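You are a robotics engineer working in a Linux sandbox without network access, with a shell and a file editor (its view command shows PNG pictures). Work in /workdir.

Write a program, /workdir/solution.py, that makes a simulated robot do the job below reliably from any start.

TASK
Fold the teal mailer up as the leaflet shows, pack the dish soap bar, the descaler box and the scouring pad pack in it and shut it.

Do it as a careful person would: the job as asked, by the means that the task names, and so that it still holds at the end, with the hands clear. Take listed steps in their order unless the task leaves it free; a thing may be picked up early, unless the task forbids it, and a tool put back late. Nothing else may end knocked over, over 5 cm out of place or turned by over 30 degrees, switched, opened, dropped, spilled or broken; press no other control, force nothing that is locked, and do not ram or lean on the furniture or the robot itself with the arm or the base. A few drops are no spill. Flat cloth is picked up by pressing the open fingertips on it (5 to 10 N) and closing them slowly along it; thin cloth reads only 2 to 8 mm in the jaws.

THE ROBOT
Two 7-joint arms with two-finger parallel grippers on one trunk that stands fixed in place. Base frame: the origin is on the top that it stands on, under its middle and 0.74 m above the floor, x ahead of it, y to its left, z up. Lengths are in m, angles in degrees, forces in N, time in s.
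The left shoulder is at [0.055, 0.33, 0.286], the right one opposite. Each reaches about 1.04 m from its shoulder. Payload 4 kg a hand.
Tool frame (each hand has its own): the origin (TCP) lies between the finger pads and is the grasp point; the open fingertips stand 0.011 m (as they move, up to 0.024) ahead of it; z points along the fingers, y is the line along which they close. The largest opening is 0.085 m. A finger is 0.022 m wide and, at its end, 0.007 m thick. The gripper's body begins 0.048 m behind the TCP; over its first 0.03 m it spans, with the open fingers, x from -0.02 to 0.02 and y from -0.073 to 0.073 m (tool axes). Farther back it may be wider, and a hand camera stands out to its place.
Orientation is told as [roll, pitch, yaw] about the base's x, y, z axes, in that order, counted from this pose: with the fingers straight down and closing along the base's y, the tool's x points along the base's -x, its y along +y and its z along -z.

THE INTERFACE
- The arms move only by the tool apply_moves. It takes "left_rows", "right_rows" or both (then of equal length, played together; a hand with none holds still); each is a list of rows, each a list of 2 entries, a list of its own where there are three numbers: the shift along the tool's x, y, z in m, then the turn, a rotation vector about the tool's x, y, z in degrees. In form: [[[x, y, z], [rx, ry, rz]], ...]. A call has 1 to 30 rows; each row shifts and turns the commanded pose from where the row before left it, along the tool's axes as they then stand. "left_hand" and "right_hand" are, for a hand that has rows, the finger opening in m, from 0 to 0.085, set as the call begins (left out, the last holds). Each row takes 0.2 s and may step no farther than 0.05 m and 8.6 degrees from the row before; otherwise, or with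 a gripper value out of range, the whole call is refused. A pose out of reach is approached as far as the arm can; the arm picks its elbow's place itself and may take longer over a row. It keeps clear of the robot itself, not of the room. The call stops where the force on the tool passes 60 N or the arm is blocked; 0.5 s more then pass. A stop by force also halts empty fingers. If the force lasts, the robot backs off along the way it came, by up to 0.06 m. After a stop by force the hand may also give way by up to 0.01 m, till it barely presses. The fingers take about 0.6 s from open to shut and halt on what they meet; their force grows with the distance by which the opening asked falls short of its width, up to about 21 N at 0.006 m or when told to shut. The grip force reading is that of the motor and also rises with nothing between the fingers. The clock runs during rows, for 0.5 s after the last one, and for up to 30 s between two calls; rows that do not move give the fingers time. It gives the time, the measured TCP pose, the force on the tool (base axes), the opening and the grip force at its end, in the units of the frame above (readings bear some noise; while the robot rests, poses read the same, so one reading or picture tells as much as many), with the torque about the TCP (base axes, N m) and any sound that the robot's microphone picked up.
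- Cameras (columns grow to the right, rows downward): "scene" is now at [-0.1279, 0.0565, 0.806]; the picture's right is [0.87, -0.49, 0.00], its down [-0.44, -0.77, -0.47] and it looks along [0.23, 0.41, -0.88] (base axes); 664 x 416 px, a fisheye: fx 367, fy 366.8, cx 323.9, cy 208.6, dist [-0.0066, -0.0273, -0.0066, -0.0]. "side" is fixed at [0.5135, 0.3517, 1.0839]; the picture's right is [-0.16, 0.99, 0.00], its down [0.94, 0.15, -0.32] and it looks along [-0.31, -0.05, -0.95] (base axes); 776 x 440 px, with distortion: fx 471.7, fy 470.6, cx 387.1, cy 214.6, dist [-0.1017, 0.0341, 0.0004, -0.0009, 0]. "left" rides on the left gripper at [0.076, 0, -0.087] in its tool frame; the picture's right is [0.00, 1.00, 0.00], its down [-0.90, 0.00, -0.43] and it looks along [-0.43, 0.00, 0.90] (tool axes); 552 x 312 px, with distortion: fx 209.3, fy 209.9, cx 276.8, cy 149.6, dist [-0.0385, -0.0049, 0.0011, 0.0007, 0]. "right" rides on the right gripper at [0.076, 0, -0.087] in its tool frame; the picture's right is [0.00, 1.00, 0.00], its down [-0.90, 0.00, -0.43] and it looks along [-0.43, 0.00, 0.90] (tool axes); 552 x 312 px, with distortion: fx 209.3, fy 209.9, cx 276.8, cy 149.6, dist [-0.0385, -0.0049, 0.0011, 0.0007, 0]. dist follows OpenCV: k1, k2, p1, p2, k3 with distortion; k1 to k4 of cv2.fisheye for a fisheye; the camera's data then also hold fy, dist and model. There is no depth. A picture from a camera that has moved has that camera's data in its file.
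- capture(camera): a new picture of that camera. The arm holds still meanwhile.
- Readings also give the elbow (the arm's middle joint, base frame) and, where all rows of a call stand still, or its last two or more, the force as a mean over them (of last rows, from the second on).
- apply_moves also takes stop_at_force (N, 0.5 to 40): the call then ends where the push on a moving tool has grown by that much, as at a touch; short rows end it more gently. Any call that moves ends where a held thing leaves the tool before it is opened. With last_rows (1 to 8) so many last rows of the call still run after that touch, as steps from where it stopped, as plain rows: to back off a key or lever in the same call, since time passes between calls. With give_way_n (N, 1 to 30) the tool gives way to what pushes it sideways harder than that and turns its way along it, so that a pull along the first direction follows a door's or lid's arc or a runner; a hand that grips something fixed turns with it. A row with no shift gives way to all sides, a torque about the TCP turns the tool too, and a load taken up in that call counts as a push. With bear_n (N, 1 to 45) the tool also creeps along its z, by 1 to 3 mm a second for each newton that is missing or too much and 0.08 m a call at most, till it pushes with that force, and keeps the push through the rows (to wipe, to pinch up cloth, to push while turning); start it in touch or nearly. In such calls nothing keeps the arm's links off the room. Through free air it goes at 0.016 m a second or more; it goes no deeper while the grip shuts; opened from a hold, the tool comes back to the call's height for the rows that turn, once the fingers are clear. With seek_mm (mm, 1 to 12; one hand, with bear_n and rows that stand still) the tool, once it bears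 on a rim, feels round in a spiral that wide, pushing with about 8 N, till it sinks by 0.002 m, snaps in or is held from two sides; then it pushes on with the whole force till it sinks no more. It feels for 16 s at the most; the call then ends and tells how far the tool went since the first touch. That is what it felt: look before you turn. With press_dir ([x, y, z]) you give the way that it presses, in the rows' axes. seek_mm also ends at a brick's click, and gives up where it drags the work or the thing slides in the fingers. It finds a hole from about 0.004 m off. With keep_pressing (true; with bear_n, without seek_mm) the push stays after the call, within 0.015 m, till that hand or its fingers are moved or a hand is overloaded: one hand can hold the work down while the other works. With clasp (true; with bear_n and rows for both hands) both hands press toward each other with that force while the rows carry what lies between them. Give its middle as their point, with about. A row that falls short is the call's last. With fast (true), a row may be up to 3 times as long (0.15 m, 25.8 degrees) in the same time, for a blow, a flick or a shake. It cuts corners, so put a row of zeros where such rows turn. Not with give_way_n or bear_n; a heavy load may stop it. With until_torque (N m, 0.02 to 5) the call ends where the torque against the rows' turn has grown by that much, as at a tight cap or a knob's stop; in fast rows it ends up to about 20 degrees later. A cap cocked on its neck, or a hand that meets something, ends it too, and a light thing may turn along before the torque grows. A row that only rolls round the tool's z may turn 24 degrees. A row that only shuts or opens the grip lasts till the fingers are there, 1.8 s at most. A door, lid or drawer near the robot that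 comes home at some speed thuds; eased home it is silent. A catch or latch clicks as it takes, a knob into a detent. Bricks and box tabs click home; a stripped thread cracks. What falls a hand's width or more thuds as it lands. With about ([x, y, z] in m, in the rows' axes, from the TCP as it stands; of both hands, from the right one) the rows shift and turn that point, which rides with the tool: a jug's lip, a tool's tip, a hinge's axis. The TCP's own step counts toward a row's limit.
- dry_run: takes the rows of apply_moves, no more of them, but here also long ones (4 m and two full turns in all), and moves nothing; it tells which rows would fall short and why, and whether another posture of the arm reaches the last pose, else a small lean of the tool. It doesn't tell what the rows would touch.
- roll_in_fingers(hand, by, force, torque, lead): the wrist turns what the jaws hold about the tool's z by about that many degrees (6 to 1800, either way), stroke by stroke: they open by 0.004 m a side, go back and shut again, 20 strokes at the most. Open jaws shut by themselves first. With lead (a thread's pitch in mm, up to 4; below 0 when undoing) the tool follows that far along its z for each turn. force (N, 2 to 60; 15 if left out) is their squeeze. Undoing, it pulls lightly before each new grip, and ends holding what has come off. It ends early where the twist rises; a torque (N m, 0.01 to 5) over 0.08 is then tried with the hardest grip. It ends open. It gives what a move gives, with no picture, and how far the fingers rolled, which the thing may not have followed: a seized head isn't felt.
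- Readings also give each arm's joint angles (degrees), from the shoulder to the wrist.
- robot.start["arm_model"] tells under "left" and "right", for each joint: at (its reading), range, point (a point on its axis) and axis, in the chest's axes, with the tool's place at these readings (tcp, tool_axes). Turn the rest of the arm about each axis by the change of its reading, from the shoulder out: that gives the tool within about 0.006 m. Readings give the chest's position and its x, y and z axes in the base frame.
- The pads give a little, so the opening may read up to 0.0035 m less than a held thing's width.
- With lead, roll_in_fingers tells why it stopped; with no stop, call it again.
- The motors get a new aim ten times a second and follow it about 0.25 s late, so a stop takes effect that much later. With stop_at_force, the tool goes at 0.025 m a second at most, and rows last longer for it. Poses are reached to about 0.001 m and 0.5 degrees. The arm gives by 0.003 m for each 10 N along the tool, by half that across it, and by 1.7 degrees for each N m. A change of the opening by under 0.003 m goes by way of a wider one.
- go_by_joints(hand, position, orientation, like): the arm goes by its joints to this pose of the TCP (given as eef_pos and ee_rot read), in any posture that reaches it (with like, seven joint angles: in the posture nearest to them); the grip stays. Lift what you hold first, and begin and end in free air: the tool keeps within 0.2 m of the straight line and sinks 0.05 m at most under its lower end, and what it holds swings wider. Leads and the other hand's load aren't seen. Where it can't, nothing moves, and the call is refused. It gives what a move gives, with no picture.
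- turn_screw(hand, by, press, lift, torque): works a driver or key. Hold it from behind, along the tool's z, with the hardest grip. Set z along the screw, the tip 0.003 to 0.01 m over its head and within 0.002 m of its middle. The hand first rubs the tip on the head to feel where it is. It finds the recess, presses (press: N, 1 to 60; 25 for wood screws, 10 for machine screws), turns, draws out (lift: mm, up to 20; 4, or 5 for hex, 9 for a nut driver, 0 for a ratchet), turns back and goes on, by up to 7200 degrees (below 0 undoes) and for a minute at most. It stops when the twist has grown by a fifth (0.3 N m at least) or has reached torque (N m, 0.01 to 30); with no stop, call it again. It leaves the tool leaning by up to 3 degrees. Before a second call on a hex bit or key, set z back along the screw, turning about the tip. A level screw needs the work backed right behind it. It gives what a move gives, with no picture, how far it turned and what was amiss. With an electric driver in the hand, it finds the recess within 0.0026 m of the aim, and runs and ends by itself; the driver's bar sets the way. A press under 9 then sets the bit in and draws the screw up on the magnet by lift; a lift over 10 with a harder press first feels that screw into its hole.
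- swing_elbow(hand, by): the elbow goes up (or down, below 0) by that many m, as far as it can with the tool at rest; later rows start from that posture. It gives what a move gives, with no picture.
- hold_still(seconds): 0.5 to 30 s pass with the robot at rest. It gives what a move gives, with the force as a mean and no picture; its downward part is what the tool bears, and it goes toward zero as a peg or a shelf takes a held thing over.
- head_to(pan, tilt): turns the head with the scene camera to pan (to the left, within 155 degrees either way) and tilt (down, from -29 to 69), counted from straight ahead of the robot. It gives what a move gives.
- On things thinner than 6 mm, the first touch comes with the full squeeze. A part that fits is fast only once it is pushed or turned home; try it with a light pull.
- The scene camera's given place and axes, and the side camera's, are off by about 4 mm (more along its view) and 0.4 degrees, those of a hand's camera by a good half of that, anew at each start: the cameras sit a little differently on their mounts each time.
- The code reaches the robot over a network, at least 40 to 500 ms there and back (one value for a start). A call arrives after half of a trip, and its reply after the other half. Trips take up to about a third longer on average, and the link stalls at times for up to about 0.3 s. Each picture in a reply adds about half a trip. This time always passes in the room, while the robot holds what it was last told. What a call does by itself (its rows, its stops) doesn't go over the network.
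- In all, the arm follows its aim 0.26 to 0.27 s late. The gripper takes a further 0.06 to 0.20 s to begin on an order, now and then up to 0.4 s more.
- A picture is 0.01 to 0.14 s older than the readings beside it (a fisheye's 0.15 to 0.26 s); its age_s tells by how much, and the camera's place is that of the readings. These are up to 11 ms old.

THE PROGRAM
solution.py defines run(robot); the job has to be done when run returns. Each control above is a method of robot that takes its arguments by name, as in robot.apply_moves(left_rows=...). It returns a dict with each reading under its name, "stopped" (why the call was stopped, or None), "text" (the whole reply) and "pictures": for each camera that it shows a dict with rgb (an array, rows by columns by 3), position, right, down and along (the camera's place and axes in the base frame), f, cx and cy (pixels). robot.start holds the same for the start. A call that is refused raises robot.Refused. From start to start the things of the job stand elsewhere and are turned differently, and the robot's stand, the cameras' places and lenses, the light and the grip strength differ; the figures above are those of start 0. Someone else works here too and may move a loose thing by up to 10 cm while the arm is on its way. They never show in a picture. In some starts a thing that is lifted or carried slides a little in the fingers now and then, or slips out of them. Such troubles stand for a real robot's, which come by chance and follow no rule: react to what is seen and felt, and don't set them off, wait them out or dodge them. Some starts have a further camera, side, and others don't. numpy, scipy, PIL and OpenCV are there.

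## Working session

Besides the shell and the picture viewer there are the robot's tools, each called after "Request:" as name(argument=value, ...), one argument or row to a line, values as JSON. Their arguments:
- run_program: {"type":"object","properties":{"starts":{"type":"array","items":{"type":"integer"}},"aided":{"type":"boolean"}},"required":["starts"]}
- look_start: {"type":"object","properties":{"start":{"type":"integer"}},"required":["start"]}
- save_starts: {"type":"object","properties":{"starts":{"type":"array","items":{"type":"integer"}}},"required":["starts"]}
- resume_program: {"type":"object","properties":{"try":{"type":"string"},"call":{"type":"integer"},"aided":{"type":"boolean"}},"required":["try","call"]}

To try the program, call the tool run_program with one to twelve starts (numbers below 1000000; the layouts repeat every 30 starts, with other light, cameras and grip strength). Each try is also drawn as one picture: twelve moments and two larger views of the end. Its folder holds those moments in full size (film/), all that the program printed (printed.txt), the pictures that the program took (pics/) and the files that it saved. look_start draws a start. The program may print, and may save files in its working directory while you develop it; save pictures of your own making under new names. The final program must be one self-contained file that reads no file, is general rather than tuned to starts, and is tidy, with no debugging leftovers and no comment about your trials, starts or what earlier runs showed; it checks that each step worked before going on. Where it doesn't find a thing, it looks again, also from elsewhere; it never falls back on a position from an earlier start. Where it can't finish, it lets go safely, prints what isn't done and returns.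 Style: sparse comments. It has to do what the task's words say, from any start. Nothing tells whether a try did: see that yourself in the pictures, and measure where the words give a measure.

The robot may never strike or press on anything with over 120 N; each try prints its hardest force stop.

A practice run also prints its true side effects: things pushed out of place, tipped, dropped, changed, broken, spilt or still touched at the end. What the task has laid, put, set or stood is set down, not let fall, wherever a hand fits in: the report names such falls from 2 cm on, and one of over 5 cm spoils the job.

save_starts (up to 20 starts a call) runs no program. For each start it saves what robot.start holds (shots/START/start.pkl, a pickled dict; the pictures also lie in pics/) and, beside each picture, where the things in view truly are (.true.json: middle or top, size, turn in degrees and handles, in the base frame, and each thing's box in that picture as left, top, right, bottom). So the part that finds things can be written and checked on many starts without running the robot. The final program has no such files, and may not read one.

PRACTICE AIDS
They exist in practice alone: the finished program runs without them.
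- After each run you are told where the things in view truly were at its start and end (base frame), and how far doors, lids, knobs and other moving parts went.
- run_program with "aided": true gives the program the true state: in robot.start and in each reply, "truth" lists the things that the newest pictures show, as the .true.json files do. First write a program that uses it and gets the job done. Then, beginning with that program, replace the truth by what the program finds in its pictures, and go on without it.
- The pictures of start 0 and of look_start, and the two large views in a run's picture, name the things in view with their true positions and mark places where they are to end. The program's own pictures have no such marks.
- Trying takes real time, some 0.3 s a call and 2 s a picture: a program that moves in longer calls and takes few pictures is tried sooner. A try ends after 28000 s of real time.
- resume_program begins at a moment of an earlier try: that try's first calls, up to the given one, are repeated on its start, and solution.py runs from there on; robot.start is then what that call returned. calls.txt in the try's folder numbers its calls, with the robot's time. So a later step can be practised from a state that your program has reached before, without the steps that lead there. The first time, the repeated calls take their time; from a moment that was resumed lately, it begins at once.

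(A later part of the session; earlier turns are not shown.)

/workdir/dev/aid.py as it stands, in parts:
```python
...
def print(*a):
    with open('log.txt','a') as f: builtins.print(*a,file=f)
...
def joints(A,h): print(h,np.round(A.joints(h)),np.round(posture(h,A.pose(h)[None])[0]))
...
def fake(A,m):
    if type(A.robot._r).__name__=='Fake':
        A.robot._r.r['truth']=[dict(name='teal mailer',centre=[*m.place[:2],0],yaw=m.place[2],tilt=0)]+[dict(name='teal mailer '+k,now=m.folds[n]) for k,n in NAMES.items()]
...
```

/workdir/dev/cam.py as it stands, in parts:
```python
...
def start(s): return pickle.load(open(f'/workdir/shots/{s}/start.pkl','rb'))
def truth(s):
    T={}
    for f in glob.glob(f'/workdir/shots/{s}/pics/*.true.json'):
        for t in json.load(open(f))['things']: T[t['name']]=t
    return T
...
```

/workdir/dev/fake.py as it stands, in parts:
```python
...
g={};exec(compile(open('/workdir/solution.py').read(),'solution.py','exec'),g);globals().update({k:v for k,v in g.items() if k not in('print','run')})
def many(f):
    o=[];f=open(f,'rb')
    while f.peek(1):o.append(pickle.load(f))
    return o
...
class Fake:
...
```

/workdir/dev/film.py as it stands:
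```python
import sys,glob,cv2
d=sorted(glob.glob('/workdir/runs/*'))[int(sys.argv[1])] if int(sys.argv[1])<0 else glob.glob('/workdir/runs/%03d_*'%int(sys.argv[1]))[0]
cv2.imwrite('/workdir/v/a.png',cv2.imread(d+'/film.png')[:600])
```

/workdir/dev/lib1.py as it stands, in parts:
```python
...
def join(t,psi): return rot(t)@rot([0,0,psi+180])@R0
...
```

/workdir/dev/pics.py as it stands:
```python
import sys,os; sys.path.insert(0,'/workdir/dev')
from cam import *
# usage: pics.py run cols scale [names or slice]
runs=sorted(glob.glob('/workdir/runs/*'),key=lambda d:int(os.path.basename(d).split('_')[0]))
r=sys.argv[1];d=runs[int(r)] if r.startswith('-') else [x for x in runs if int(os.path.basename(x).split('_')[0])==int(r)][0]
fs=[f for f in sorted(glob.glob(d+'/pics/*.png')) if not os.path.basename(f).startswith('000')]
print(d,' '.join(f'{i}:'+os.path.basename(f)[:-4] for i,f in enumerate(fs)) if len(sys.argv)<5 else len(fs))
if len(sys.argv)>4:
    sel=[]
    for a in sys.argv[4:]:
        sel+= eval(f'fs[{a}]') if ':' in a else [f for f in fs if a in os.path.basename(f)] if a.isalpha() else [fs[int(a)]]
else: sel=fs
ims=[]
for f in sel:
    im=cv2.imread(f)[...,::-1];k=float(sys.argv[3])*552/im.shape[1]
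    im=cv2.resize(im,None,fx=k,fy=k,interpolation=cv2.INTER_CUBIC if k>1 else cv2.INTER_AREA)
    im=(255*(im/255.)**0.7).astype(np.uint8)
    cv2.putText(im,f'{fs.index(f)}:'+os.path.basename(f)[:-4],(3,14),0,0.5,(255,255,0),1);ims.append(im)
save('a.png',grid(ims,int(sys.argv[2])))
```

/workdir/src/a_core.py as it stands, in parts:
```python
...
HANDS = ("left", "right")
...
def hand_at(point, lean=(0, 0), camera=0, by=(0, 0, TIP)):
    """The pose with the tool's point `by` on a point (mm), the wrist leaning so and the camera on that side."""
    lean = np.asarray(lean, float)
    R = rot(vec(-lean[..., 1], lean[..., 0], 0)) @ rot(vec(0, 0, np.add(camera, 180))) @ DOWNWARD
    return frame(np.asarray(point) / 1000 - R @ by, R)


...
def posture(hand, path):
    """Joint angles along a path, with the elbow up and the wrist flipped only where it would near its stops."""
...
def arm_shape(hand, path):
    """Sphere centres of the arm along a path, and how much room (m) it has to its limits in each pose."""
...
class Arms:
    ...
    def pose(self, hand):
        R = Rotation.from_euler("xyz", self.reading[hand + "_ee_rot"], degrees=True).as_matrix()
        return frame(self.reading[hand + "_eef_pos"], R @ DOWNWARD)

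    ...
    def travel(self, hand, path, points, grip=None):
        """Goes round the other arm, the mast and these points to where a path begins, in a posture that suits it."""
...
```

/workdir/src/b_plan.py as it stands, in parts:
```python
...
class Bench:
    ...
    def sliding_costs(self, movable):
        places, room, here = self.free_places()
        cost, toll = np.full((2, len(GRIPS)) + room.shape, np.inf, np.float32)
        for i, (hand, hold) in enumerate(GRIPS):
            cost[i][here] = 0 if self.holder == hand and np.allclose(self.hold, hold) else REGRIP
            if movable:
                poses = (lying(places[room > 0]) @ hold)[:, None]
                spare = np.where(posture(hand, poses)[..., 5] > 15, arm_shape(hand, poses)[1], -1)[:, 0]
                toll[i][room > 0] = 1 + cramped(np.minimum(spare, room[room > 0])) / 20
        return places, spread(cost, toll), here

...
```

```bash
cd /workdir; python3 - <<'E'
s=open('src/b_plan.py').read()
s=s.replace('''                spare = np.where(posture(hand, poses)[..., 5] > 15, arm_shape(hand, poses)[1], -1)[:, 0]
''','''                q = posture(hand, poses)
                spare = np.where((np.abs(q[..., 4]) < 120) & (q[..., 5] > 15), arm_shape(hand, poses)[1], -1)[:, 0]
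''')
open('src/b_plan.py','w').write(s)
E
dev/mk e25; python3 dev/fake.py 51 end
```

```text
carry left 28 [  0.251  -0.262 149.   ] [-91. 245. 185. 173. 149. 149.] [12. 18. 75. 73. 90. 59.] [70. 62. 29. 29. 20. 26.] [17. 23. 14. 32. 46. 74.]
set_up right [   0.251   -0.262 -211.   ] [(0, 0.024), (0, 0.017), (0, 0.047), (0, 0.031), (0, 0.071)] (array([ 56., -52.,  59.]), array([ 0.47, -0.  ]), 0) 2.0 s
set_up right [   0.251   -0.262 -211.   ] [(1, 0.071)] (array([ 56., -52.,  59.]), array([ 0.47, -0.  ]), 0) 1.0 s
4.4 s
```

Request:
resume_program(
  try="051_start20",
  call=340,
  aided=true,
)

```text
start 20: the program ran to its end; ended at 1020 s after 94 calls; force stops 0; side effects: sink parcel front is still touched; sink parcel right dust is still touched; picture: runs/053_start20/film.png
truly, at the start (base frame, m): teal mailer middle [0.253, -0.019, 0.002], turned 93.0 degrees; dish soap bar middle [0.254, 0.475, 0.009], turned 57.0 degrees; teal mailer inside top [0.249, -0.02, 0.003], turned 93.0 degrees; descaler box middle [-0.003, 0.202, 0.008], turned 38.0 degrees; scouring pad pack middle [0.221, 0.384, 0.008], turned -179.0 degrees; teal mailer front wall middle [0.342, -0.015, 0.002], turned to -0.0 degrees (shut 90.0, open 0.0); teal mailer right front ear middle [0.335, 0.098, 0.002], turned to -0.0 degrees (shut 90.0, open 0.0); teal mailer left front ear middle [0.346, -0.128, 0.002], turned to -0.0 degrees (shut 90.0, open 0.0); teal mailer right outer wall middle [0.247, 0.11, 0.002], turned to -0.0 degrees (shut 90.0, open 0.0); teal mailer right wall top middle [0.245, 0.15, 0.002], turned to 0.0 degrees (shut 90.0, open 0.0); teal mailer left outer wall middle [0.26, -0.149, 0.002], turned to -0.0 degrees (shut 90.0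, open 0.0); teal mailer back wall middle [0.164, -0.024, 0.002], turned to -0.0 degrees (shut 90.0, open 0.0); teal mailer right inner wall middle [0.243, 0.189, 0.002], turned to 0.0 degrees (shut 90.0, open 0.0); teal mailer right back ear middle [0.16, 0.089, 0.002], turned to 0.0 degrees (shut 90.0, open 0.0); teal mailer left wall top middle [0.262, -0.189, 0.002], turned to 0.0 degrees (shut 90.0, open 0.0); teal mailer left back ear middle [0.171, -0.137, 0.002], turned to 0.0 degrees (shut 90.0, open 0.0)
truly, at the end (base frame, m): teal mailer middle [0.263, -0.262, 0.012], turned 154.0 degrees; dish soap bar middle [0.254, 0.475, 0.009], turned 57.0 degrees; teal mailer inside top [0.261, -0.265, 0.013], turned 154.0 degrees; descaler box middle [-0.003, 0.202, 0.008], turned 38.0 degrees; scouring pad pack middle [0.221, 0.384, 0.008], turned -179.0 degrees; teal mailer front wall middle [0.283, -0.212, 0.047], turned to 88.3 degrees (shut 90.0, open 0.0); teal mailer right inner wall middle [0.182, -0.222, 0.04], turned to 101.0 degrees (shut 90.0, open 0.0); teal mailer right wall top middle [0.175, -0.218, 0.075], turned to 78.4 degrees (shut 90.0, open 0.0); teal mailer right outer wall middle [0.176, -0.219, 0.038], turned to 89.7 degrees (shut 90.0, open 0.0); teal mailer tuck flap middle [0.181, -0.392, 0.156], turned to 68.1 degrees (shut 90.0, open 0.0); teal mailer back wall middle [0.234, -0.311, 0.048], turned to 83.7 degrees (shut 90.0, open 0.0); teal mailer left lid wing middle [0.302, -0.404, 0.107], turned to -17.0 degrees (shut 90.0, open 0.0); teal mailer lid middle [0.206, -0.354, 0.103], turned to -60.9 degrees (shut 90.0, open 0.0); teal mailer left front ear middle [0.353, -0.273, 0.057], turned to 89.5 degrees (shut 90.0, open 0.0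); teal mailer left inner wall middle [0.336, -0.298, 0.059], turned to 100.8 degrees (shut 90.0, open 0.0); teal mailer left wall top middle [0.336, -0.298, 0.095], turned to 78.5 degrees (shut 90.0, open 0.0)
truly, parts that move: teal mailer front wall turns from 90 (shut) to 0 (open) degrees: -0 at the start, -0 to 91 on the way, 88.3 at the end; teal mailer right front ear turns from 90 (shut) to 0 (open) degrees: -0 at the start, -0 to 89.5 on the way, 89.5 at the end; teal mailer left front ear turns from 90 (shut) to 0 (open) degrees: -0 at the start, -5.7 to 153.7 on the way, 89.5 at the end; teal mailer right outer wall turns from 90 (shut) to 0 (open) degrees: -0 at the start, -0 to 89.7 on the way, 89.7 at the end; teal mailer right wall top turns from 90 (shut) to 0 (open) degrees: 0 at the start, 0 to 79.7 on the way, 78.4 at the end; teal mailer left outer wall turns from 90 (shut) to 0 (open) degrees: -0 at the start, -0 to 90.4 on the way, 89.7 at the end; teal mailer back wall turns from 90 (shut) to 0 (open) degrees: -0 at the start, -0 to 90.4 on the way, 83.7 at the end; teal mailer right inner wall turns from 90 (shut) to 0 (open) degrees: 0 at the start, 0 to 101 on the way, 101 at the end
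```

```bash
cd /workdir; dev/log; python3 dev/film.py -1
```

```text
/workdir/runs/053_start20 434 1019.5 s capture
start #1 t814 L-0.7,-1.2,29.5 R0.8,-0.1,0.9 M326,38,-91 fr=83 ba=83 fe+=89 s+=90 t+=80 i+=100 fe-=-6 be-=-10
carry left 28 [  0.251  -0.262 149.   ] [-91. 245. 185. 173. 149. 149.] [12. 18. 75. 73. 90. 59.] [70. 62. 29. 29. 20. 26.] [17. 23. 14. 32. 46. 74.]
set_up right [   0.251   -0.262 -211.   ] [(0, 0.024), (0, 0.017), (0, 0.047), (0, 0.031), (0, 0.071)] (array([ 56., -52.,  59.]), array([ 0.47, -0.  ]), 0) 66.1 s
held #21 t867 L-0.4,0.0,-1.0 R-0.2,-0.5,-1.0 M250,-260,149 fr=90 ba=83 li=16 tu=-19 fe+=90 s+=90 t+=79 i+=100 fe-=-6
ears #36 t900 L-0.2,-0.3,-0.3 R-0.9,-0.4,-0.6 M251,-260,149 fr=90 ba=83 fe+=90 s+=90 t+=79 i+=100 fe-=85 be-=86
rolled [-0.2 -0.4 -1.8] #49 t934 L-9.7,0.1,-4.5 R11.6,2.8,18.4 M254,-261,149 fr=90 ba=83 s+=90 t+=79 i+=100 fe-=90 be-=90 w-=-17 s-=90 t-=38 i-=128
upright #60 t956 L0.3,0.9,-1.1 R0.6,0.6,-0.6 M248,-259,149 fr=90 ba=88 li=16 s+=90 t+=79 i+=100 be-=86 w-=-17 s-=49 i-=73
   >> heard: click, click
locked #77 t990 L-0.8,-0.0,-0.7 R-0.3,0.1,-0.6 M249,-260,149 fr=90 li=16 be+=90 s+=90 t+=79 i+=100 fe-=90 be-=90 w-=-17 s-=90 t-=79 i-=100
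set_up right [   0.251   -0.262 -211.   ] [(1, 0.071)] (array([ 56., -52.,  59.]), array([ 0.47, -0.  ]), 0) 0.9 s
pinched #85 t1005 L-0.0,0.4,-0.0 R0.1,-0.4,0.4 M249,-260,149 fr=90 ba=87 li=12 tu=-16 be+=90 s+=90 t+=79 i+=100 fe-=90 w-=-17
over #89 t1012 L-4.7,0.4,7.9 R-8.5,5.4,16.0 M253,-260,151 tilt3 fr=90 ba=90 li=-101 tu=121 be+=90 w+=84 s+=90 t+=79 i+=101 be-=90 w-=-17
opened #94 t1019 L-3.4,0.0,2.0 R-0.9,0.1,0.2 M263,-262,154 tilt6 fr=88 ba=84 li=-61 tu=68 be+=90 s+=90 t+=78 i+=101 fe-=90 w-=-17 i-=101
```

```bash
cd /workdir; python3 dev/pics.py -1 2 1.2 -4:
```

```text
/workdir/runs/053_start20 13
```

View /workdir/v/a.png

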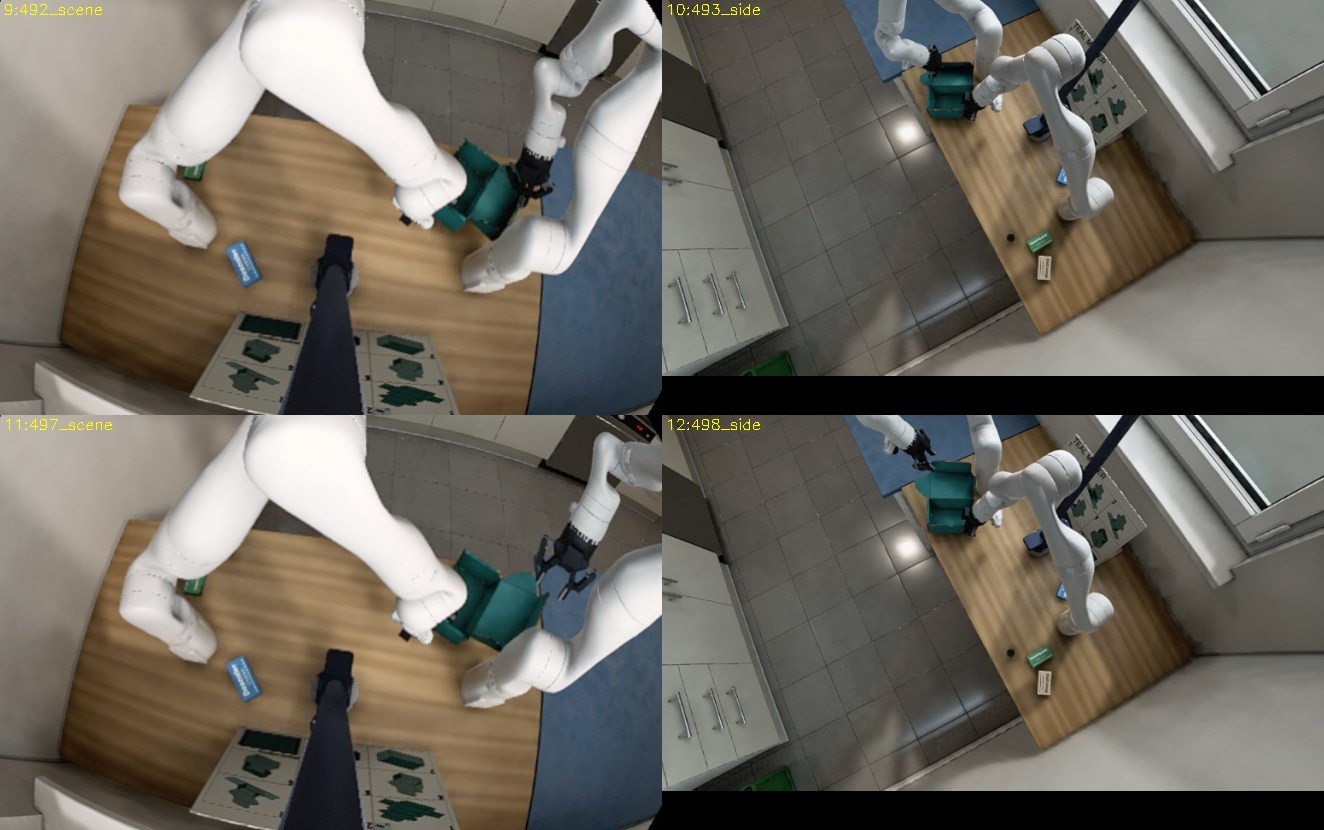

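```bash
cd /workdir; python3 - <<'E'
import sys;sys.path.insert(0,'dev')
from cam import *
f=lambda v,k=1:','.join(str(int(round(x*k))) for x in v)
for s in range(40):
    r=start(s);p=r['pictures']['scene']
    print(s,'L',f(r['left_eef_pos'],100),f(r['left_joint angles']),'R',f(r['right_eef_pos'],100),f(r['right_joint angles']),'C',f(p['position'],100),round(p['f']),p['rgb'].shape[1],round(r['pictures']['left']['f']))
E
```

```text
0 L 6,68,32 -87,6,3,98,0,76,-90 R 38,0,31 46,21,0,80,0,79,134 C -13,6,81 367 664 209
1 L 54,1,30 26,40,-17,51,11,90,141 R 54,-49,27 10,34,50,76,-26,81,-141 C -11,-3,80 367 664 209
2 L 42,18,27 -5,17,-36,97,11,70,147 R 54,-23,25 -18,37,-53,80,30,77,145 C -10,0,80 367 664 209
3 L 54,-1,30 29,42,-15,47,10,92,140 R 47,-53,31 -1,23,38,82,-14,80,-141 C -10,-1,80 367 664 209
4 L 40,23,31 -39,21,-75,97,21,78,140 R 44,-13,27 3,22,-35,91,14,71,140 C -9,0,81 367 664 209
5 L 38,0,27 43,22,-4,86,2,72,133 R 51,-38,28 34,30,64,87,-27,80,-148 C -9,1,81 367 664 209
6 L 53,10,24 9,36,-31,73,18,75,140 R 45,-30,25 -46,44,-89,99,44,82,131 C -11,-3,80 367 664 209
7 L 54,1,31 26,40,-18,49,11,92,141 R 48,-43,33 31,26,70,84,-24,87,-141 C -9,2,81 367 664 209
8 L 41,35,34 -130,-44,-69,92,-42,103,-123 R 45,-11,29 8,23,-33,84,13,77,138 C -10,2,81 367 664 209
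9 L 45,31,34 -48,27,-79,87,27,87,149 R 50,-34,24 -40,36,-66,91,33,75,150 C -9,-1,82 367 664 209
10 L 47,28,24 -38,37,-75,96,37,76,136 R 50,-34,24 39,30,62,94,-27,73,-152 C -9,1,81 367 664 209
11 L 54,6,31 19,36,-23,57,14,89,142 R 44,-32,27 -50,42,-92,98,42,85,133 C -11,-2,80 367 664 209
12 L 58,2,25 23,45,-20,51,14,86,141 R 48,-48,29 11,24,46,86,-17,78,-143 C -11,-2,80 367 664 209
13 L 54,3,34 25,38,-18,47,11,96,142 R 45,-39,25 44,31,81,102,-32,75,-135 C -10,1,80 367 664 209
14 L 48,42,34 29,23,63,84,-20,85,-146 R 37,-5,32 36,16,-8,86,2,78,136 C -10,4,81 367 664 209
15 L 54,6,32 19,36,-23,56,13,90,143 R 50,-38,27 34,28,62,91,-25,76,-149 C -9,2,81 367 664 209
16 L 45,37,33 119,-41,81,92,40,94,142 R 45,-10,29 10,24,-31,82,12,77,138 C -10,0,80 367 664 209
17 L 45,-8,24 52,39,11,63,-7,79,138 R 49,-57,25 -11,29,30,81,-14,74,-138 C -9,2,81 367 664 209
18 L 54,4,34 24,37,-17,50,10,94,143 R 46,-30,34 -44,32,-83,86,32,90,143 C -8,0,82 367 664 209
19 L 45,9,26 13,25,-28,86,12,72,138 R 51,-42,29 25,30,60,84,-26,81,-145 C -11,3,80 367 664 209
20 L 43,61,31 -21,23,26,78,-10,81,-134 R 38,2,28 47,23,-1,82,0,74,132 C -11,1,80 367 664 209
21 L 54,8,32 16,35,-25,58,14,90,143 R 46,-29,26 -42,41,-85,95,41,83,132 C -11,2,80 367 664 209
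22 L 45,10,31 7,24,-36,81,14,80,137 R 49,-24,30 -27,31,-64,84,28,83,142 C -8,2,82 367 664 209
23 L 54,7,31 16,36,-26,59,15,88,142 R 46,-43,26 19,20,46,97,-15,70,-150 C -11,-2,80 367 664 209
24 L 48,58,27 -15,27,26,80,-12,75,-139 R 38,2,28 47,24,-2,81,1,75,131 C -8,2,82 367 664 209
25 L 50,55,24 -5,30,35,83,-18,72,-139 R 37,4,27 50,26,0,80,0,74,131 C -13,5,80 367 664 209
26 L 45,9,30 14,23,-26,82,10,78,140 R 37,-27,32 118,-32,72,104,31,88,130 C -10,0,80 367 664 209
27 L 44,12,26 7,23,-31,90,12,71,140 R 37,-28,34 115,-30,72,102,28,88,133 C -11,2,80 367 664 209
28 L 42,19,32 -20,19,-57,90,16,79,142 R 40,-22,29 -35,22,-71,100,21,74,140 C -9,0,81 367 664 209
29 L 38,50,31 -8,8,24,98,-3,75,-148 R 38,-1,33 46,19,1,79,0,82,135 C -10,5,82 367 664 209
30 L 6,68,33 -81,5,10,96,-1,79,-89 R 38,2,31 49,23,1,77,0,80,132 C -12,4,80 367 664 209
31 L 53,10,26 9,36,-32,70,18,79,141 R 52,-38,29 30,30,59,83,-26,81,-150 C -11,-3,80 367 664 209
32 L 43,16,26 0,20,-34,95,12,68,143 R 44,-12,25 6,24,-33,91,14,70,139 C -10,3,81 367 664 209
33 L 45,-8,34 50,37,10,48,-6,95,138 R 47,-59,28 -13,27,30,79,-13,78,-137 C -10,0,80 367 664 209
34 L 36,28,33 -112,-45,-60,101,-39,102,-129 R 45,-10,28 12,24,-29,84,12,75,138 C -11,-1,80 367 664 209
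35 L 45,9,23 13,27,-28,89,13,67,136 R 46,-43,26 29,24,61,98,-22,72,-143 C -10,-1,80 367 664 209
36 L 45,10,25 11,25,-29,88,13,70,138 R 48,-25,28 -24,27,-54,89,22,75,148 C -11,2,80 367 664 209
37 L 54,8,31 15,34,-25,61,14,87,143 R 52,-39,29 28,30,58,83,-26,81,-149 C -9,-3,83 367 664 209
38 L 41,35,34 113,-36,76,95,35,94,142 R 45,-11,28 7,24,-33,86,13,74,138 C -10,1,80 367 664 209
39 L 47,47,25 12,24,45,94,-18,69,-143 R 50,-34,25 44,35,74,94,-35,78,-145 C -10,0,80 367 664 209
```

```bash
cd /workdir; cat > dev/e26.py <<'E'
@guard
def run(J):
    A=J.arms;r=J.robot;P=[]
    for h in sorted(HANDS,key=lambda h:abs(A.pose(h)[1,3])):
        A.travel(h,[hand_at((420,280 if h=='left' else -300,330),(0,0),0)],np.zeros((0,3)),0.085);joints(A,h)
    r.head_to(pan=0,tilt=69)
    for c in ('scene','left','right'):P.append(r.capture(camera=c)['pictures'][c])
    print(A.reading['time_s'],r.n)
    pickle.dump((P,r.T),open('survey.pkl','wb'))
E
dev/mk e26; python3 - <<'E'
s=open('dev/fake.py').read()
a=s.index("    d=glob")
s=s[:a]+'''    os.makedirs('/tmp/fk',exist_ok=True);os.chdir('/tmp/fk');t=time.time()
    if sys.argv[1]=='s':
        sys.path.insert(0,'/workdir/dev');import cam
        for n in eval(sys.argv[2]):
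            os.system('rm -f *');T=cam.truth((n+30)%60) if n%30<10 else {};T.update(cam.truth(n));r=cam.start(n);r['n']=n;r.pop('pictures')
            g['run'](Fake(r,T));print(n,end=' ',flush=True);os.system("grep -v ' #[0-9]* t' log.txt | cut -c1-200"+(' | '+sys.argv[3] if len(sys.argv)>3 else ''))
    else:
        d=glob.glob('/workdir/runs/%03d_*'%int(sys.argv[1]))[0];end=len(sys.argv)>2
        g['run'](Fake(many(d+'/readings.pkl')[-1] if end else many(d+'/start.pkl')[0],many(d+'/truth.pkl')[-end]))
        os.system("grep -v ' #[0-9]* t' log.txt | cut -c1-200")
    print(round(time.time()-t,1),'s')
'''
open('dev/fake.py','w').write(s)
E
python3 dev/fake.py s '(0,8,16,26,3,9)' "tr '\n' ' '; echo"
```

```text
0 right [-5.  7.  0. 91. -0. 83.  5.] [-5.  7.  0. 91.  0. 83.  5.] left [ 8.  7.  0. 90. -0. 83. -8.] [ 8.  7.  0. 90.  0. 83. -8.] KeyError('pictures') [('run', 876)] 
8 right [-5.  7.  0. 91. -0. 83.  5.] [-5.  7.  0. 91.  0. 83.  5.] left [ 8.  7.  0. 90. -0. 83. -8.] [ 8.  7.  0. 90.  0. 83. -8.] KeyError('pictures') [('run', 876)] 
16 right [-5.  7.  0. 91. -0. 83.  5.] [-5.  7.  0. 91.  0. 83.  5.] left [ 8.  7.  0. 90. -0. 83. -8.] [ 8.  7.  0. 90.  0. 83. -8.] KeyError('pictures') [('run', 876)] 
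26 left [ 8.  7.  0. 90. -0. 83. -8.] [ 8.  7.  0. 90.  0. 83. -8.] right [-5.  7.  0. 91. -0. 83.  5.] [-5.  7.  0. 91.  0. 83.  5.] KeyError('pictures') [('run', 876)] 
3 left [ 8.  7.  0. 90. -0. 83. -8.] [ 8.  7.  0. 90.  0. 83. -8.] right [-5.  7.  0. 91. -0. 83.  5.] [-5.  7.  0. 91.  0. 83.  5.] KeyError('pictures') [('run', 876)] 
9 left [ 8.  7.  0. 90. -0. 83. -8.] [ 8.  7.  0. 90.  0. 83. -8.] right [-5.  7.  0. 91. -0. 83.  5.] [-5.  7.  0. 91.  0. 83.  5.] KeyError('pictures') [('run', 876)] 
0.9 s
```

Request:
run_program(
  starts=[0,8,16,26],
  aided=true,
)

```text
start 0: the program ran to its end; ended at 28 s after 14 calls; force stops 0; side effects: none; picture: runs/054_start0/film.png
truly, at the start (base frame, m): teal mailer middle [0.239, 0.064, 0.002], turned 125.0 degrees; dish soap bar middle [0.245, 0.519, 0.009], turned 129.0 degrees; teal mailer inside top [0.236, 0.062, 0.003], turned 125.0 degrees; descaler box middle [0.227, 0.669, 0.008], turned -24.0 degrees; scouring pad pack middle [0.09, 0.581, 0.008], turned -140.0 degrees; teal mailer left front ear middle [0.375, 0.02, 0.002], turned to -0.0 degrees (shut 90.0, open 0.0); teal mailer left outer wall middle [0.313, -0.043, 0.002], turned to -0.0 degrees (shut 90.0, open 0.0); teal mailer left wall top middle [0.335, -0.076, 0.002], turned to 0.0 degrees (shut 90.0, open 0.0); teal mailer left inner wall middle [0.358, -0.108, 0.002], turned to 0.0 degrees (shut 90.0, open 0.0); teal mailer front wall middle [0.312, 0.114, 0.002], turned to -0.0 degrees (shut 90.0, open 0.0); teal mailer left back ear middle [0.231, -0.079, 0.002], turned to 0.0 degrees (shut 90.0, open 0.0); teal mailer back wall middle [0.166, 0.013, 0.002], turned to -0.0 degrees (shut 90.0, open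 0.0); teal mailer right front ear middle [0.247, 0.207, 0.002], turned to -0.0 degrees (shut 90.0, open 0.0); teal mailer left lid wing middle [0.156, -0.126, 0.002], turned to 0.0 degrees (shut 90.0, open 0.0); teal mailer right outer wall middle [0.165, 0.171, 0.002], turned to -0.0 degrees (shut 90.0, open 0.0); teal mailer lid middle [0.094, -0.036, 0.002], turned to -0.0 degrees (shut 90.0, open 0.0)
truly, at the end (base frame, m): teal mailer middle [0.239, 0.064, 0.002], turned 125.0 degrees; dish soap bar middle [0.245, 0.519, 0.009], turned 129.0 degrees; teal mailer inside top [0.236, 0.062, 0.003], turned 125.0 degrees; descaler box middle [0.227, 0.669, 0.008], turned -24.0 degrees; scouring pad pack middle [0.09, 0.581, 0.008], turned -140.0 degrees; union nut middle [0.31, 0.42, 0.013], turned 92.0 degrees; teal mailer right front ear middle [0.247, 0.207, 0.002], turned to -0.0 degrees (shut 90.0, open 0.0); teal mailer front wall middle [0.312, 0.114, 0.002], turned to -0.0 degrees (shut 90.0, open 0.0); teal mailer left inner wall middle [0.358, -0.108, 0.002], turned to 0.0 degrees (shut 90.0, open 0.0); teal mailer left wall top middle [0.335, -0.076, 0.002], turned to 0.0 degrees (shut 90.0, open 0.0); teal mailer left front ear middle [0.375, 0.02, 0.002], turned to -0.0 degrees (shut 90.0, open 0.0); teal mailer right outer wall middle [0.165, 0.171, 0.002], turned to -0.0 degrees (shut 90.0, open 0.0); teal mailer left outer wall middle [0.313, -0.043, 0.002], turned to -0.0 degrees (shut 90.0, open 0.0)
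truly, parts that move: teal mailer left front ear turns from 90 (shut) to 0 (open) degrees: -0 at the start, -0 to -0 on the way, -0 at the end; teal mailer left outer wall turns from 90 (shut) to 0 (open) degrees: -0 at the start, -0 to -0 on the way, -0 at the end; teal mailer left wall top turns from 90 (shut) to 0 (open) degrees: 0 at the start, 0 to 0 on the way, 0 at the end; teal mailer left inner wall turns from 90 (shut) to 0 (open) degrees: 0 at the start, 0 to 0 on the way, 0 at the end; teal mailer front wall turns from 90 (shut) to 0 (open) degrees: -0 at the start, -0 to -0 on the way, -0 at the end; teal mailer left back ear turns from 90 (shut) to 0 (open) degrees: 0 at the start, 0 to 0 on the way, 0 at the end; teal mailer back wall turns from 90 (shut) to 0 (open) degrees: -0 at the start, -0 to -0 on the way, -0 at the end; teal mailer right front ear turns from 90 (shut) to 0 (open) degrees: -0 at the start, -0 to -0 on the way, -0 at the end

start 8: the program ran to its end; ended at 27 s after 14 calls; force stops 0; side effects: none; picture: runs/054_start8/film.png
truly, at the start (base frame, m): teal mailer middle [0.044, -0.149, 0.002], turned 61.0 degrees; dish soap bar middle [0.304, 0.32, 0.009], turned -23.0 degrees; teal mailer inside top [0.04, -0.147, 0.003], turned 61.0 degrees; descaler box middle [0.286, 0.103, 0.008], turned 42.0 degrees; scouring pad pack middle [0.207, 0.23, 0.008], turned -132.0 degrees; union nut middle [0.375, 0.007, 0.013], turned 47.0 degrees; teal mailer right front ear middle [0.175, -0.093, 0.002], turned to -0.0 degrees (shut 90.0, open 0.0); teal mailer right inner wall middle [0.146, 0.033, 0.002], turned to 0.0 degrees (shut 90.0, open 0.0); teal mailer right wall top middle [0.127, -0.001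, 0.002], turned to 0.0 degrees (shut 90.0, open 0.0); teal mailer front wall middle [0.121, -0.192, 0.002], turned to 0.0 degrees (shut 90.0, open 0.0)
truly, at the end (base frame, m): teal mailer middle [0.044, -0.149, 0.002], turned 61.0 degrees; dish soap bar middle [0.304, 0.32, 0.009], turned -23.0 degrees; teal mailer inside top [0.04, -0.147, 0.003], turned 61.0 degrees; descaler box middle [0.286, 0.103, 0.008], turned 42.0 degrees; scouring pad pack middle [0.207, 0.23, 0.008], turned -132.0 degrees; union nut middle [0.375, 0.007, 0.013], turned 47.0 degrees
truly, parts that move: teal mailer right front ear turns from 90 (shut) to 0 (open) degrees: -0 at the start, -0 to -0 on the way, -0 at the end; teal mailer right inner wall turns from 90 (shut) to 0 (open) degrees: 0 at the start, 0 to 0 on the way, 0 at the end; teal mailer right wall top turns from 90 (shut) to 0 (open) degrees: 0 at the start, 0 to 0 on the way, 0 at the end; teal mailer front wall turns from 90 (shut) to 0 (open) degrees: 0 at the start, 0 to 0 on the way, 0 at the end

start 16: the program ran to its end; ended at 31 s after 14 calls; force stops 0; side effects: none; picture: runs/054_start16/film.png
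truly, at the start (base frame, m): teal mailer middle [0.106, -0.12, 0.002], turned 50.0 degrees; dish soap bar middle [0.097, 0.098, 0.01], turned -8.0 degrees; teal mailer inside top [0.103, -0.117, 0.003], turned 50.0 degrees; descaler box middle [0.47, 0.266, 0.008], turned -131.0 degrees; scouring pad pack middle [0.292, 0.259, 0.008], turned 127.0 degrees; union nut middle [0.375, 0.007, 0.013], turned 47.0 degrees; teal mailer right front ear middle [0.246, -0.089, 0.002], turned to -0.0 degrees (shut 90.0, open 0.0); teal mailer right inner wall middle [0.241, 0.04, 0.002], turned to 0.0 degrees (shut 90.0, open 0.0); teal mailer right wall top middle [0.215, 0.01, 0.002], turned to 0.0 degrees (shut 90.0, open 0.0); teal mailer right outer wall middle [0.19, -0.02, 0.002], turned to -0.0 degrees (shut 90.0, open 0.0); teal mailer front wall middle [0.174, -0.177, 0.002], turned to -0.0 degrees (shut 90.0, open 0.0)
truly, at the end (base frame, m): teal mailer middle [0.106, -0.12, 0.002], turned 50.0 degrees; dish soap bar middle [0.097, 0.098, 0.01], turned -8.0 degrees; teal mailer inside top [0.103, -0.117, 0.003], turned 50.0 degrees; descaler box middle [0.47, 0.266, 0.008], turned -131.0 degrees; scouring pad pack middle [0.292, 0.259, 0.008], turned 127.0 degrees; union nut middle [0.375, 0.007, 0.013], turned 47.0 degrees; teal mailer right front ear middle [0.246, -0.089, 0.002], turned to -0.0 degrees (shut 90.0, open 0.0); teal mailer front wall middle [0.174, -0.177, 0.002], turned to -0.0 degrees (shut 90.0, open 0.0)
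truly, parts that move: teal mailer right front ear turns from 90 (shut) to 0 (open) degrees: -0 at the start, -0 to -0 on the way, -0 at the end; teal mailer right inner wall turns from 90 (shut) to 0 (open) degrees: 0 at the start, 0 to 0 on the way, 0 at the end; teal mailer right wall top turns from 90 (shut) to 0 (open) degrees: 0 at the start, 0 to 0 on the way, 0 at the end; teal mailer right outer wall turns from 90 (shut) to 0 (open) degrees: -0 at the start, -0 to -0 on the way, -0 at the end; teal mailer front wall turns from 90 (shut) to 0 (open) degrees: -0 at the start, -0 to -0 on the way, -0 at the end

start 26: the program ran to its end; ended at 28 s after 14 calls; force stops 0; side effects: none; picture: runs/054_start26/film.png
truly, at the start (base frame, m): teal mailer middle [0.258, -0.312, 0.002], turned 117.0 degrees; dish soap bar middle [0.238, 0.13, 0.009], turned 102.0 degrees; teal mailer inside top [0.255, -0.314, 0.003], turned 117.0 degrees; descaler box middle [0.283, 0.277, 0.008], turned -48.0 degrees; scouring pad pack middle [0.007, 0.231, 0.008], turned -176.0 degrees; union nut middle [0.31, 0.12, 0.013], turned 92.0 degrees; teal mailer front wall middle [0.338, -0.273, 0.002], turned to -0.0 degrees (shut 90.0, open 0.0); teal mailer left front ear middle [0.387, -0.375, 0.002], turned to -0.0 degrees (shut 90.0, open 0.0); teal mailer right front ear middle [0.286, -0.172, 0.002], turned to -0.0 degrees (shut 90.0, open 0.0); teal mailer left outer wall middle [0.317, -0.429, 0.002], turned to -0.0 degrees (shut 90.0, open 0.0); teal mailer right outer wall middle [0.2, -0.196, 0.002], turned to -0.0 degrees (shut 90.0, open 0.0); teal mailer left wall top middle [0.334, -0.464, 0.002], turned to 0.0 degrees (shut 90.0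, open 0.0); teal mailer back wall middle [0.179, -0.352, 0.002], turned to -0.0 degrees (shut 90.0, open 0.0); teal mailer right wall top middle [0.183, -0.161, 0.002], turned to 0.0 degrees (shut 90.0, open 0.0); teal mailer left back ear middle [0.231, -0.453, 0.002], turned to 0.0 degrees (shut 90.0, open 0.0); teal mailer left inner wall middle [0.352, -0.499, 0.002], turned to 0.0 degrees (shut 90.0, open 0.0)
truly, at the end (base frame, m): teal mailer middle [0.258, -0.312, 0.002], turned 117.0 degrees; dish soap bar middle [0.238, 0.13, 0.009], turned 102.0 degrees; teal mailer inside top [0.255, -0.314, 0.003], turned 117.0 degrees; descaler box middle [0.283, 0.277, 0.008], turned -48.0 degrees; scouring pad pack middle [0.007, 0.231, 0.008], turned -176.0 degrees; teal mailer left front ear middle [0.387, -0.375, 0.002], turned to -0.0 degrees (shut 90.0, open 0.0); teal mailer front wall middle [0.338, -0.273, 0.002], turned to -0.0 degrees (shut 90.0, open 0.0); teal mailer left outer wall middle [0.317, -0.429, 0.002], turned to -0.0 degrees (shut 90.0, open 0.0); union nut middle [0.31, 0.12, 0.013], turned 92.0 degrees; teal mailer right front ear middle [0.286, -0.172, 0.002], turned to -0.0 degrees (shut 90.0, open 0.0); teal mailer left wall top middle [0.334, -0.464, 0.002], turned to 0.0 degrees (shut 90.0, open 0.0); teal mailer left inner wall middle [0.352, -0.499, 0.002], turned to 0.0 degrees (shut 90.0, open 0.0); teal mailer right outer wall middle [0.2, -0.196, 0.002], turned to -0.0 degrees (shut 90.0, open 0.0); teal mailer left back ear middle [0.231, -0.453, 0.002], turned to 0.0 degrees (shut 90.0, open 0.0); teal mailer back wall middle [0.179, -0.352, 0.002], turned to -0.0 degrees (shut 90.0, open 0.0); teal mailer right wall top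 middle [0.183, -0.161, 0.002], turned to 0.0 degrees (shut 90.0, open 0.0)
truly, parts that move: teal mailer front wall turns from 90 (shut) to 0 (open) degrees: -0 at the start, -0 to -0 on the way, -0 at the end; teal mailer left front ear turns from 90 (shut) to 0 (open) degrees: -0 at the start, -0 to -0 on the way, -0 at the end; teal mailer right front ear turns from 90 (shut) to 0 (open) degrees: -0 at the start, -0 to -0 on the way, -0 at the end; teal mailer left outer wall turns from 90 (shut) to 0 (open) degrees: -0 at the start, -0 to -0 on the way, -0 at the end; teal mailer right outer wall turns from 90 (shut) to 0 (open) degrees: -0 at the start, -0 to -0 on the way, -0 at the end; teal mailer left wall top turns from 90 (shut) to 0 (open) degrees: 0 at the start, 0 to 0 on the way, 0 at the end; teal mailer back wall turns from 90 (shut) to 0 (open) degrees: -0 at the start, -0 to -0 on the way, -0 at the end; teal mailer right wall top turns from 90 (shut) to 0 (open) degrees: 0 at the start, 0 to 0 on the way, 0 at the end
```

```bash
cd /workdir; for i in 1 2 3 4; do dev/log $i; done; stat -c '%w %n' runs/05[4-9]*
```

```text
/workdir/runs/054_start26 14 27.8 s capture
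left [ 9.  7.  2. 90. -0. 83. -8.] [ 8.  7.  0. 90.  0. 83. -8.]
right [-5.  7. -0. 91.  0. 83.  4.] [-5.  7.  0. 91.  0. 83.  5.]
26.3 14
/workdir/runs/054_start16 14 30.5 s capture
right [-6.  7. -1. 91.  0. 83.  4.] [-5.  7.  0. 90.  0. 83.  5.]
left [ 8.  7.  1. 90.  0. 83. -8.] [ 8.  7.  0. 90.  0. 83. -8.]
28.6 14
/workdir/runs/054_start8 14 27.0 s capture
right [-6.  7. -1. 90.  0. 83.  4.] [-5.  7.  0. 90.  0. 83.  5.]
left [ 6.  7. -2. 90.  0. 83. -8.] [ 8.  7.  0. 90. -0. 83. -8.]
25.4 14
/workdir/runs/054_start0 14 28.0 s capture
right [-7.  7. -3. 91.  0. 83.  4.] [-5.  7.  0. 91.  0. 83.  5.]
left [ 7.  7. -1. 90.  0. 83. -8.] [ 8.  7.  0. 90.  0. 83. -8.]
24.9 14
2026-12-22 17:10:39.116875304 +0000 runs/054_start0
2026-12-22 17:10:38.780875290 +0000 runs/054_start16
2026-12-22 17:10:39.844875335 +0000 runs/054_start26
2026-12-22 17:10:38.912875296 +0000 runs/054_start8
```

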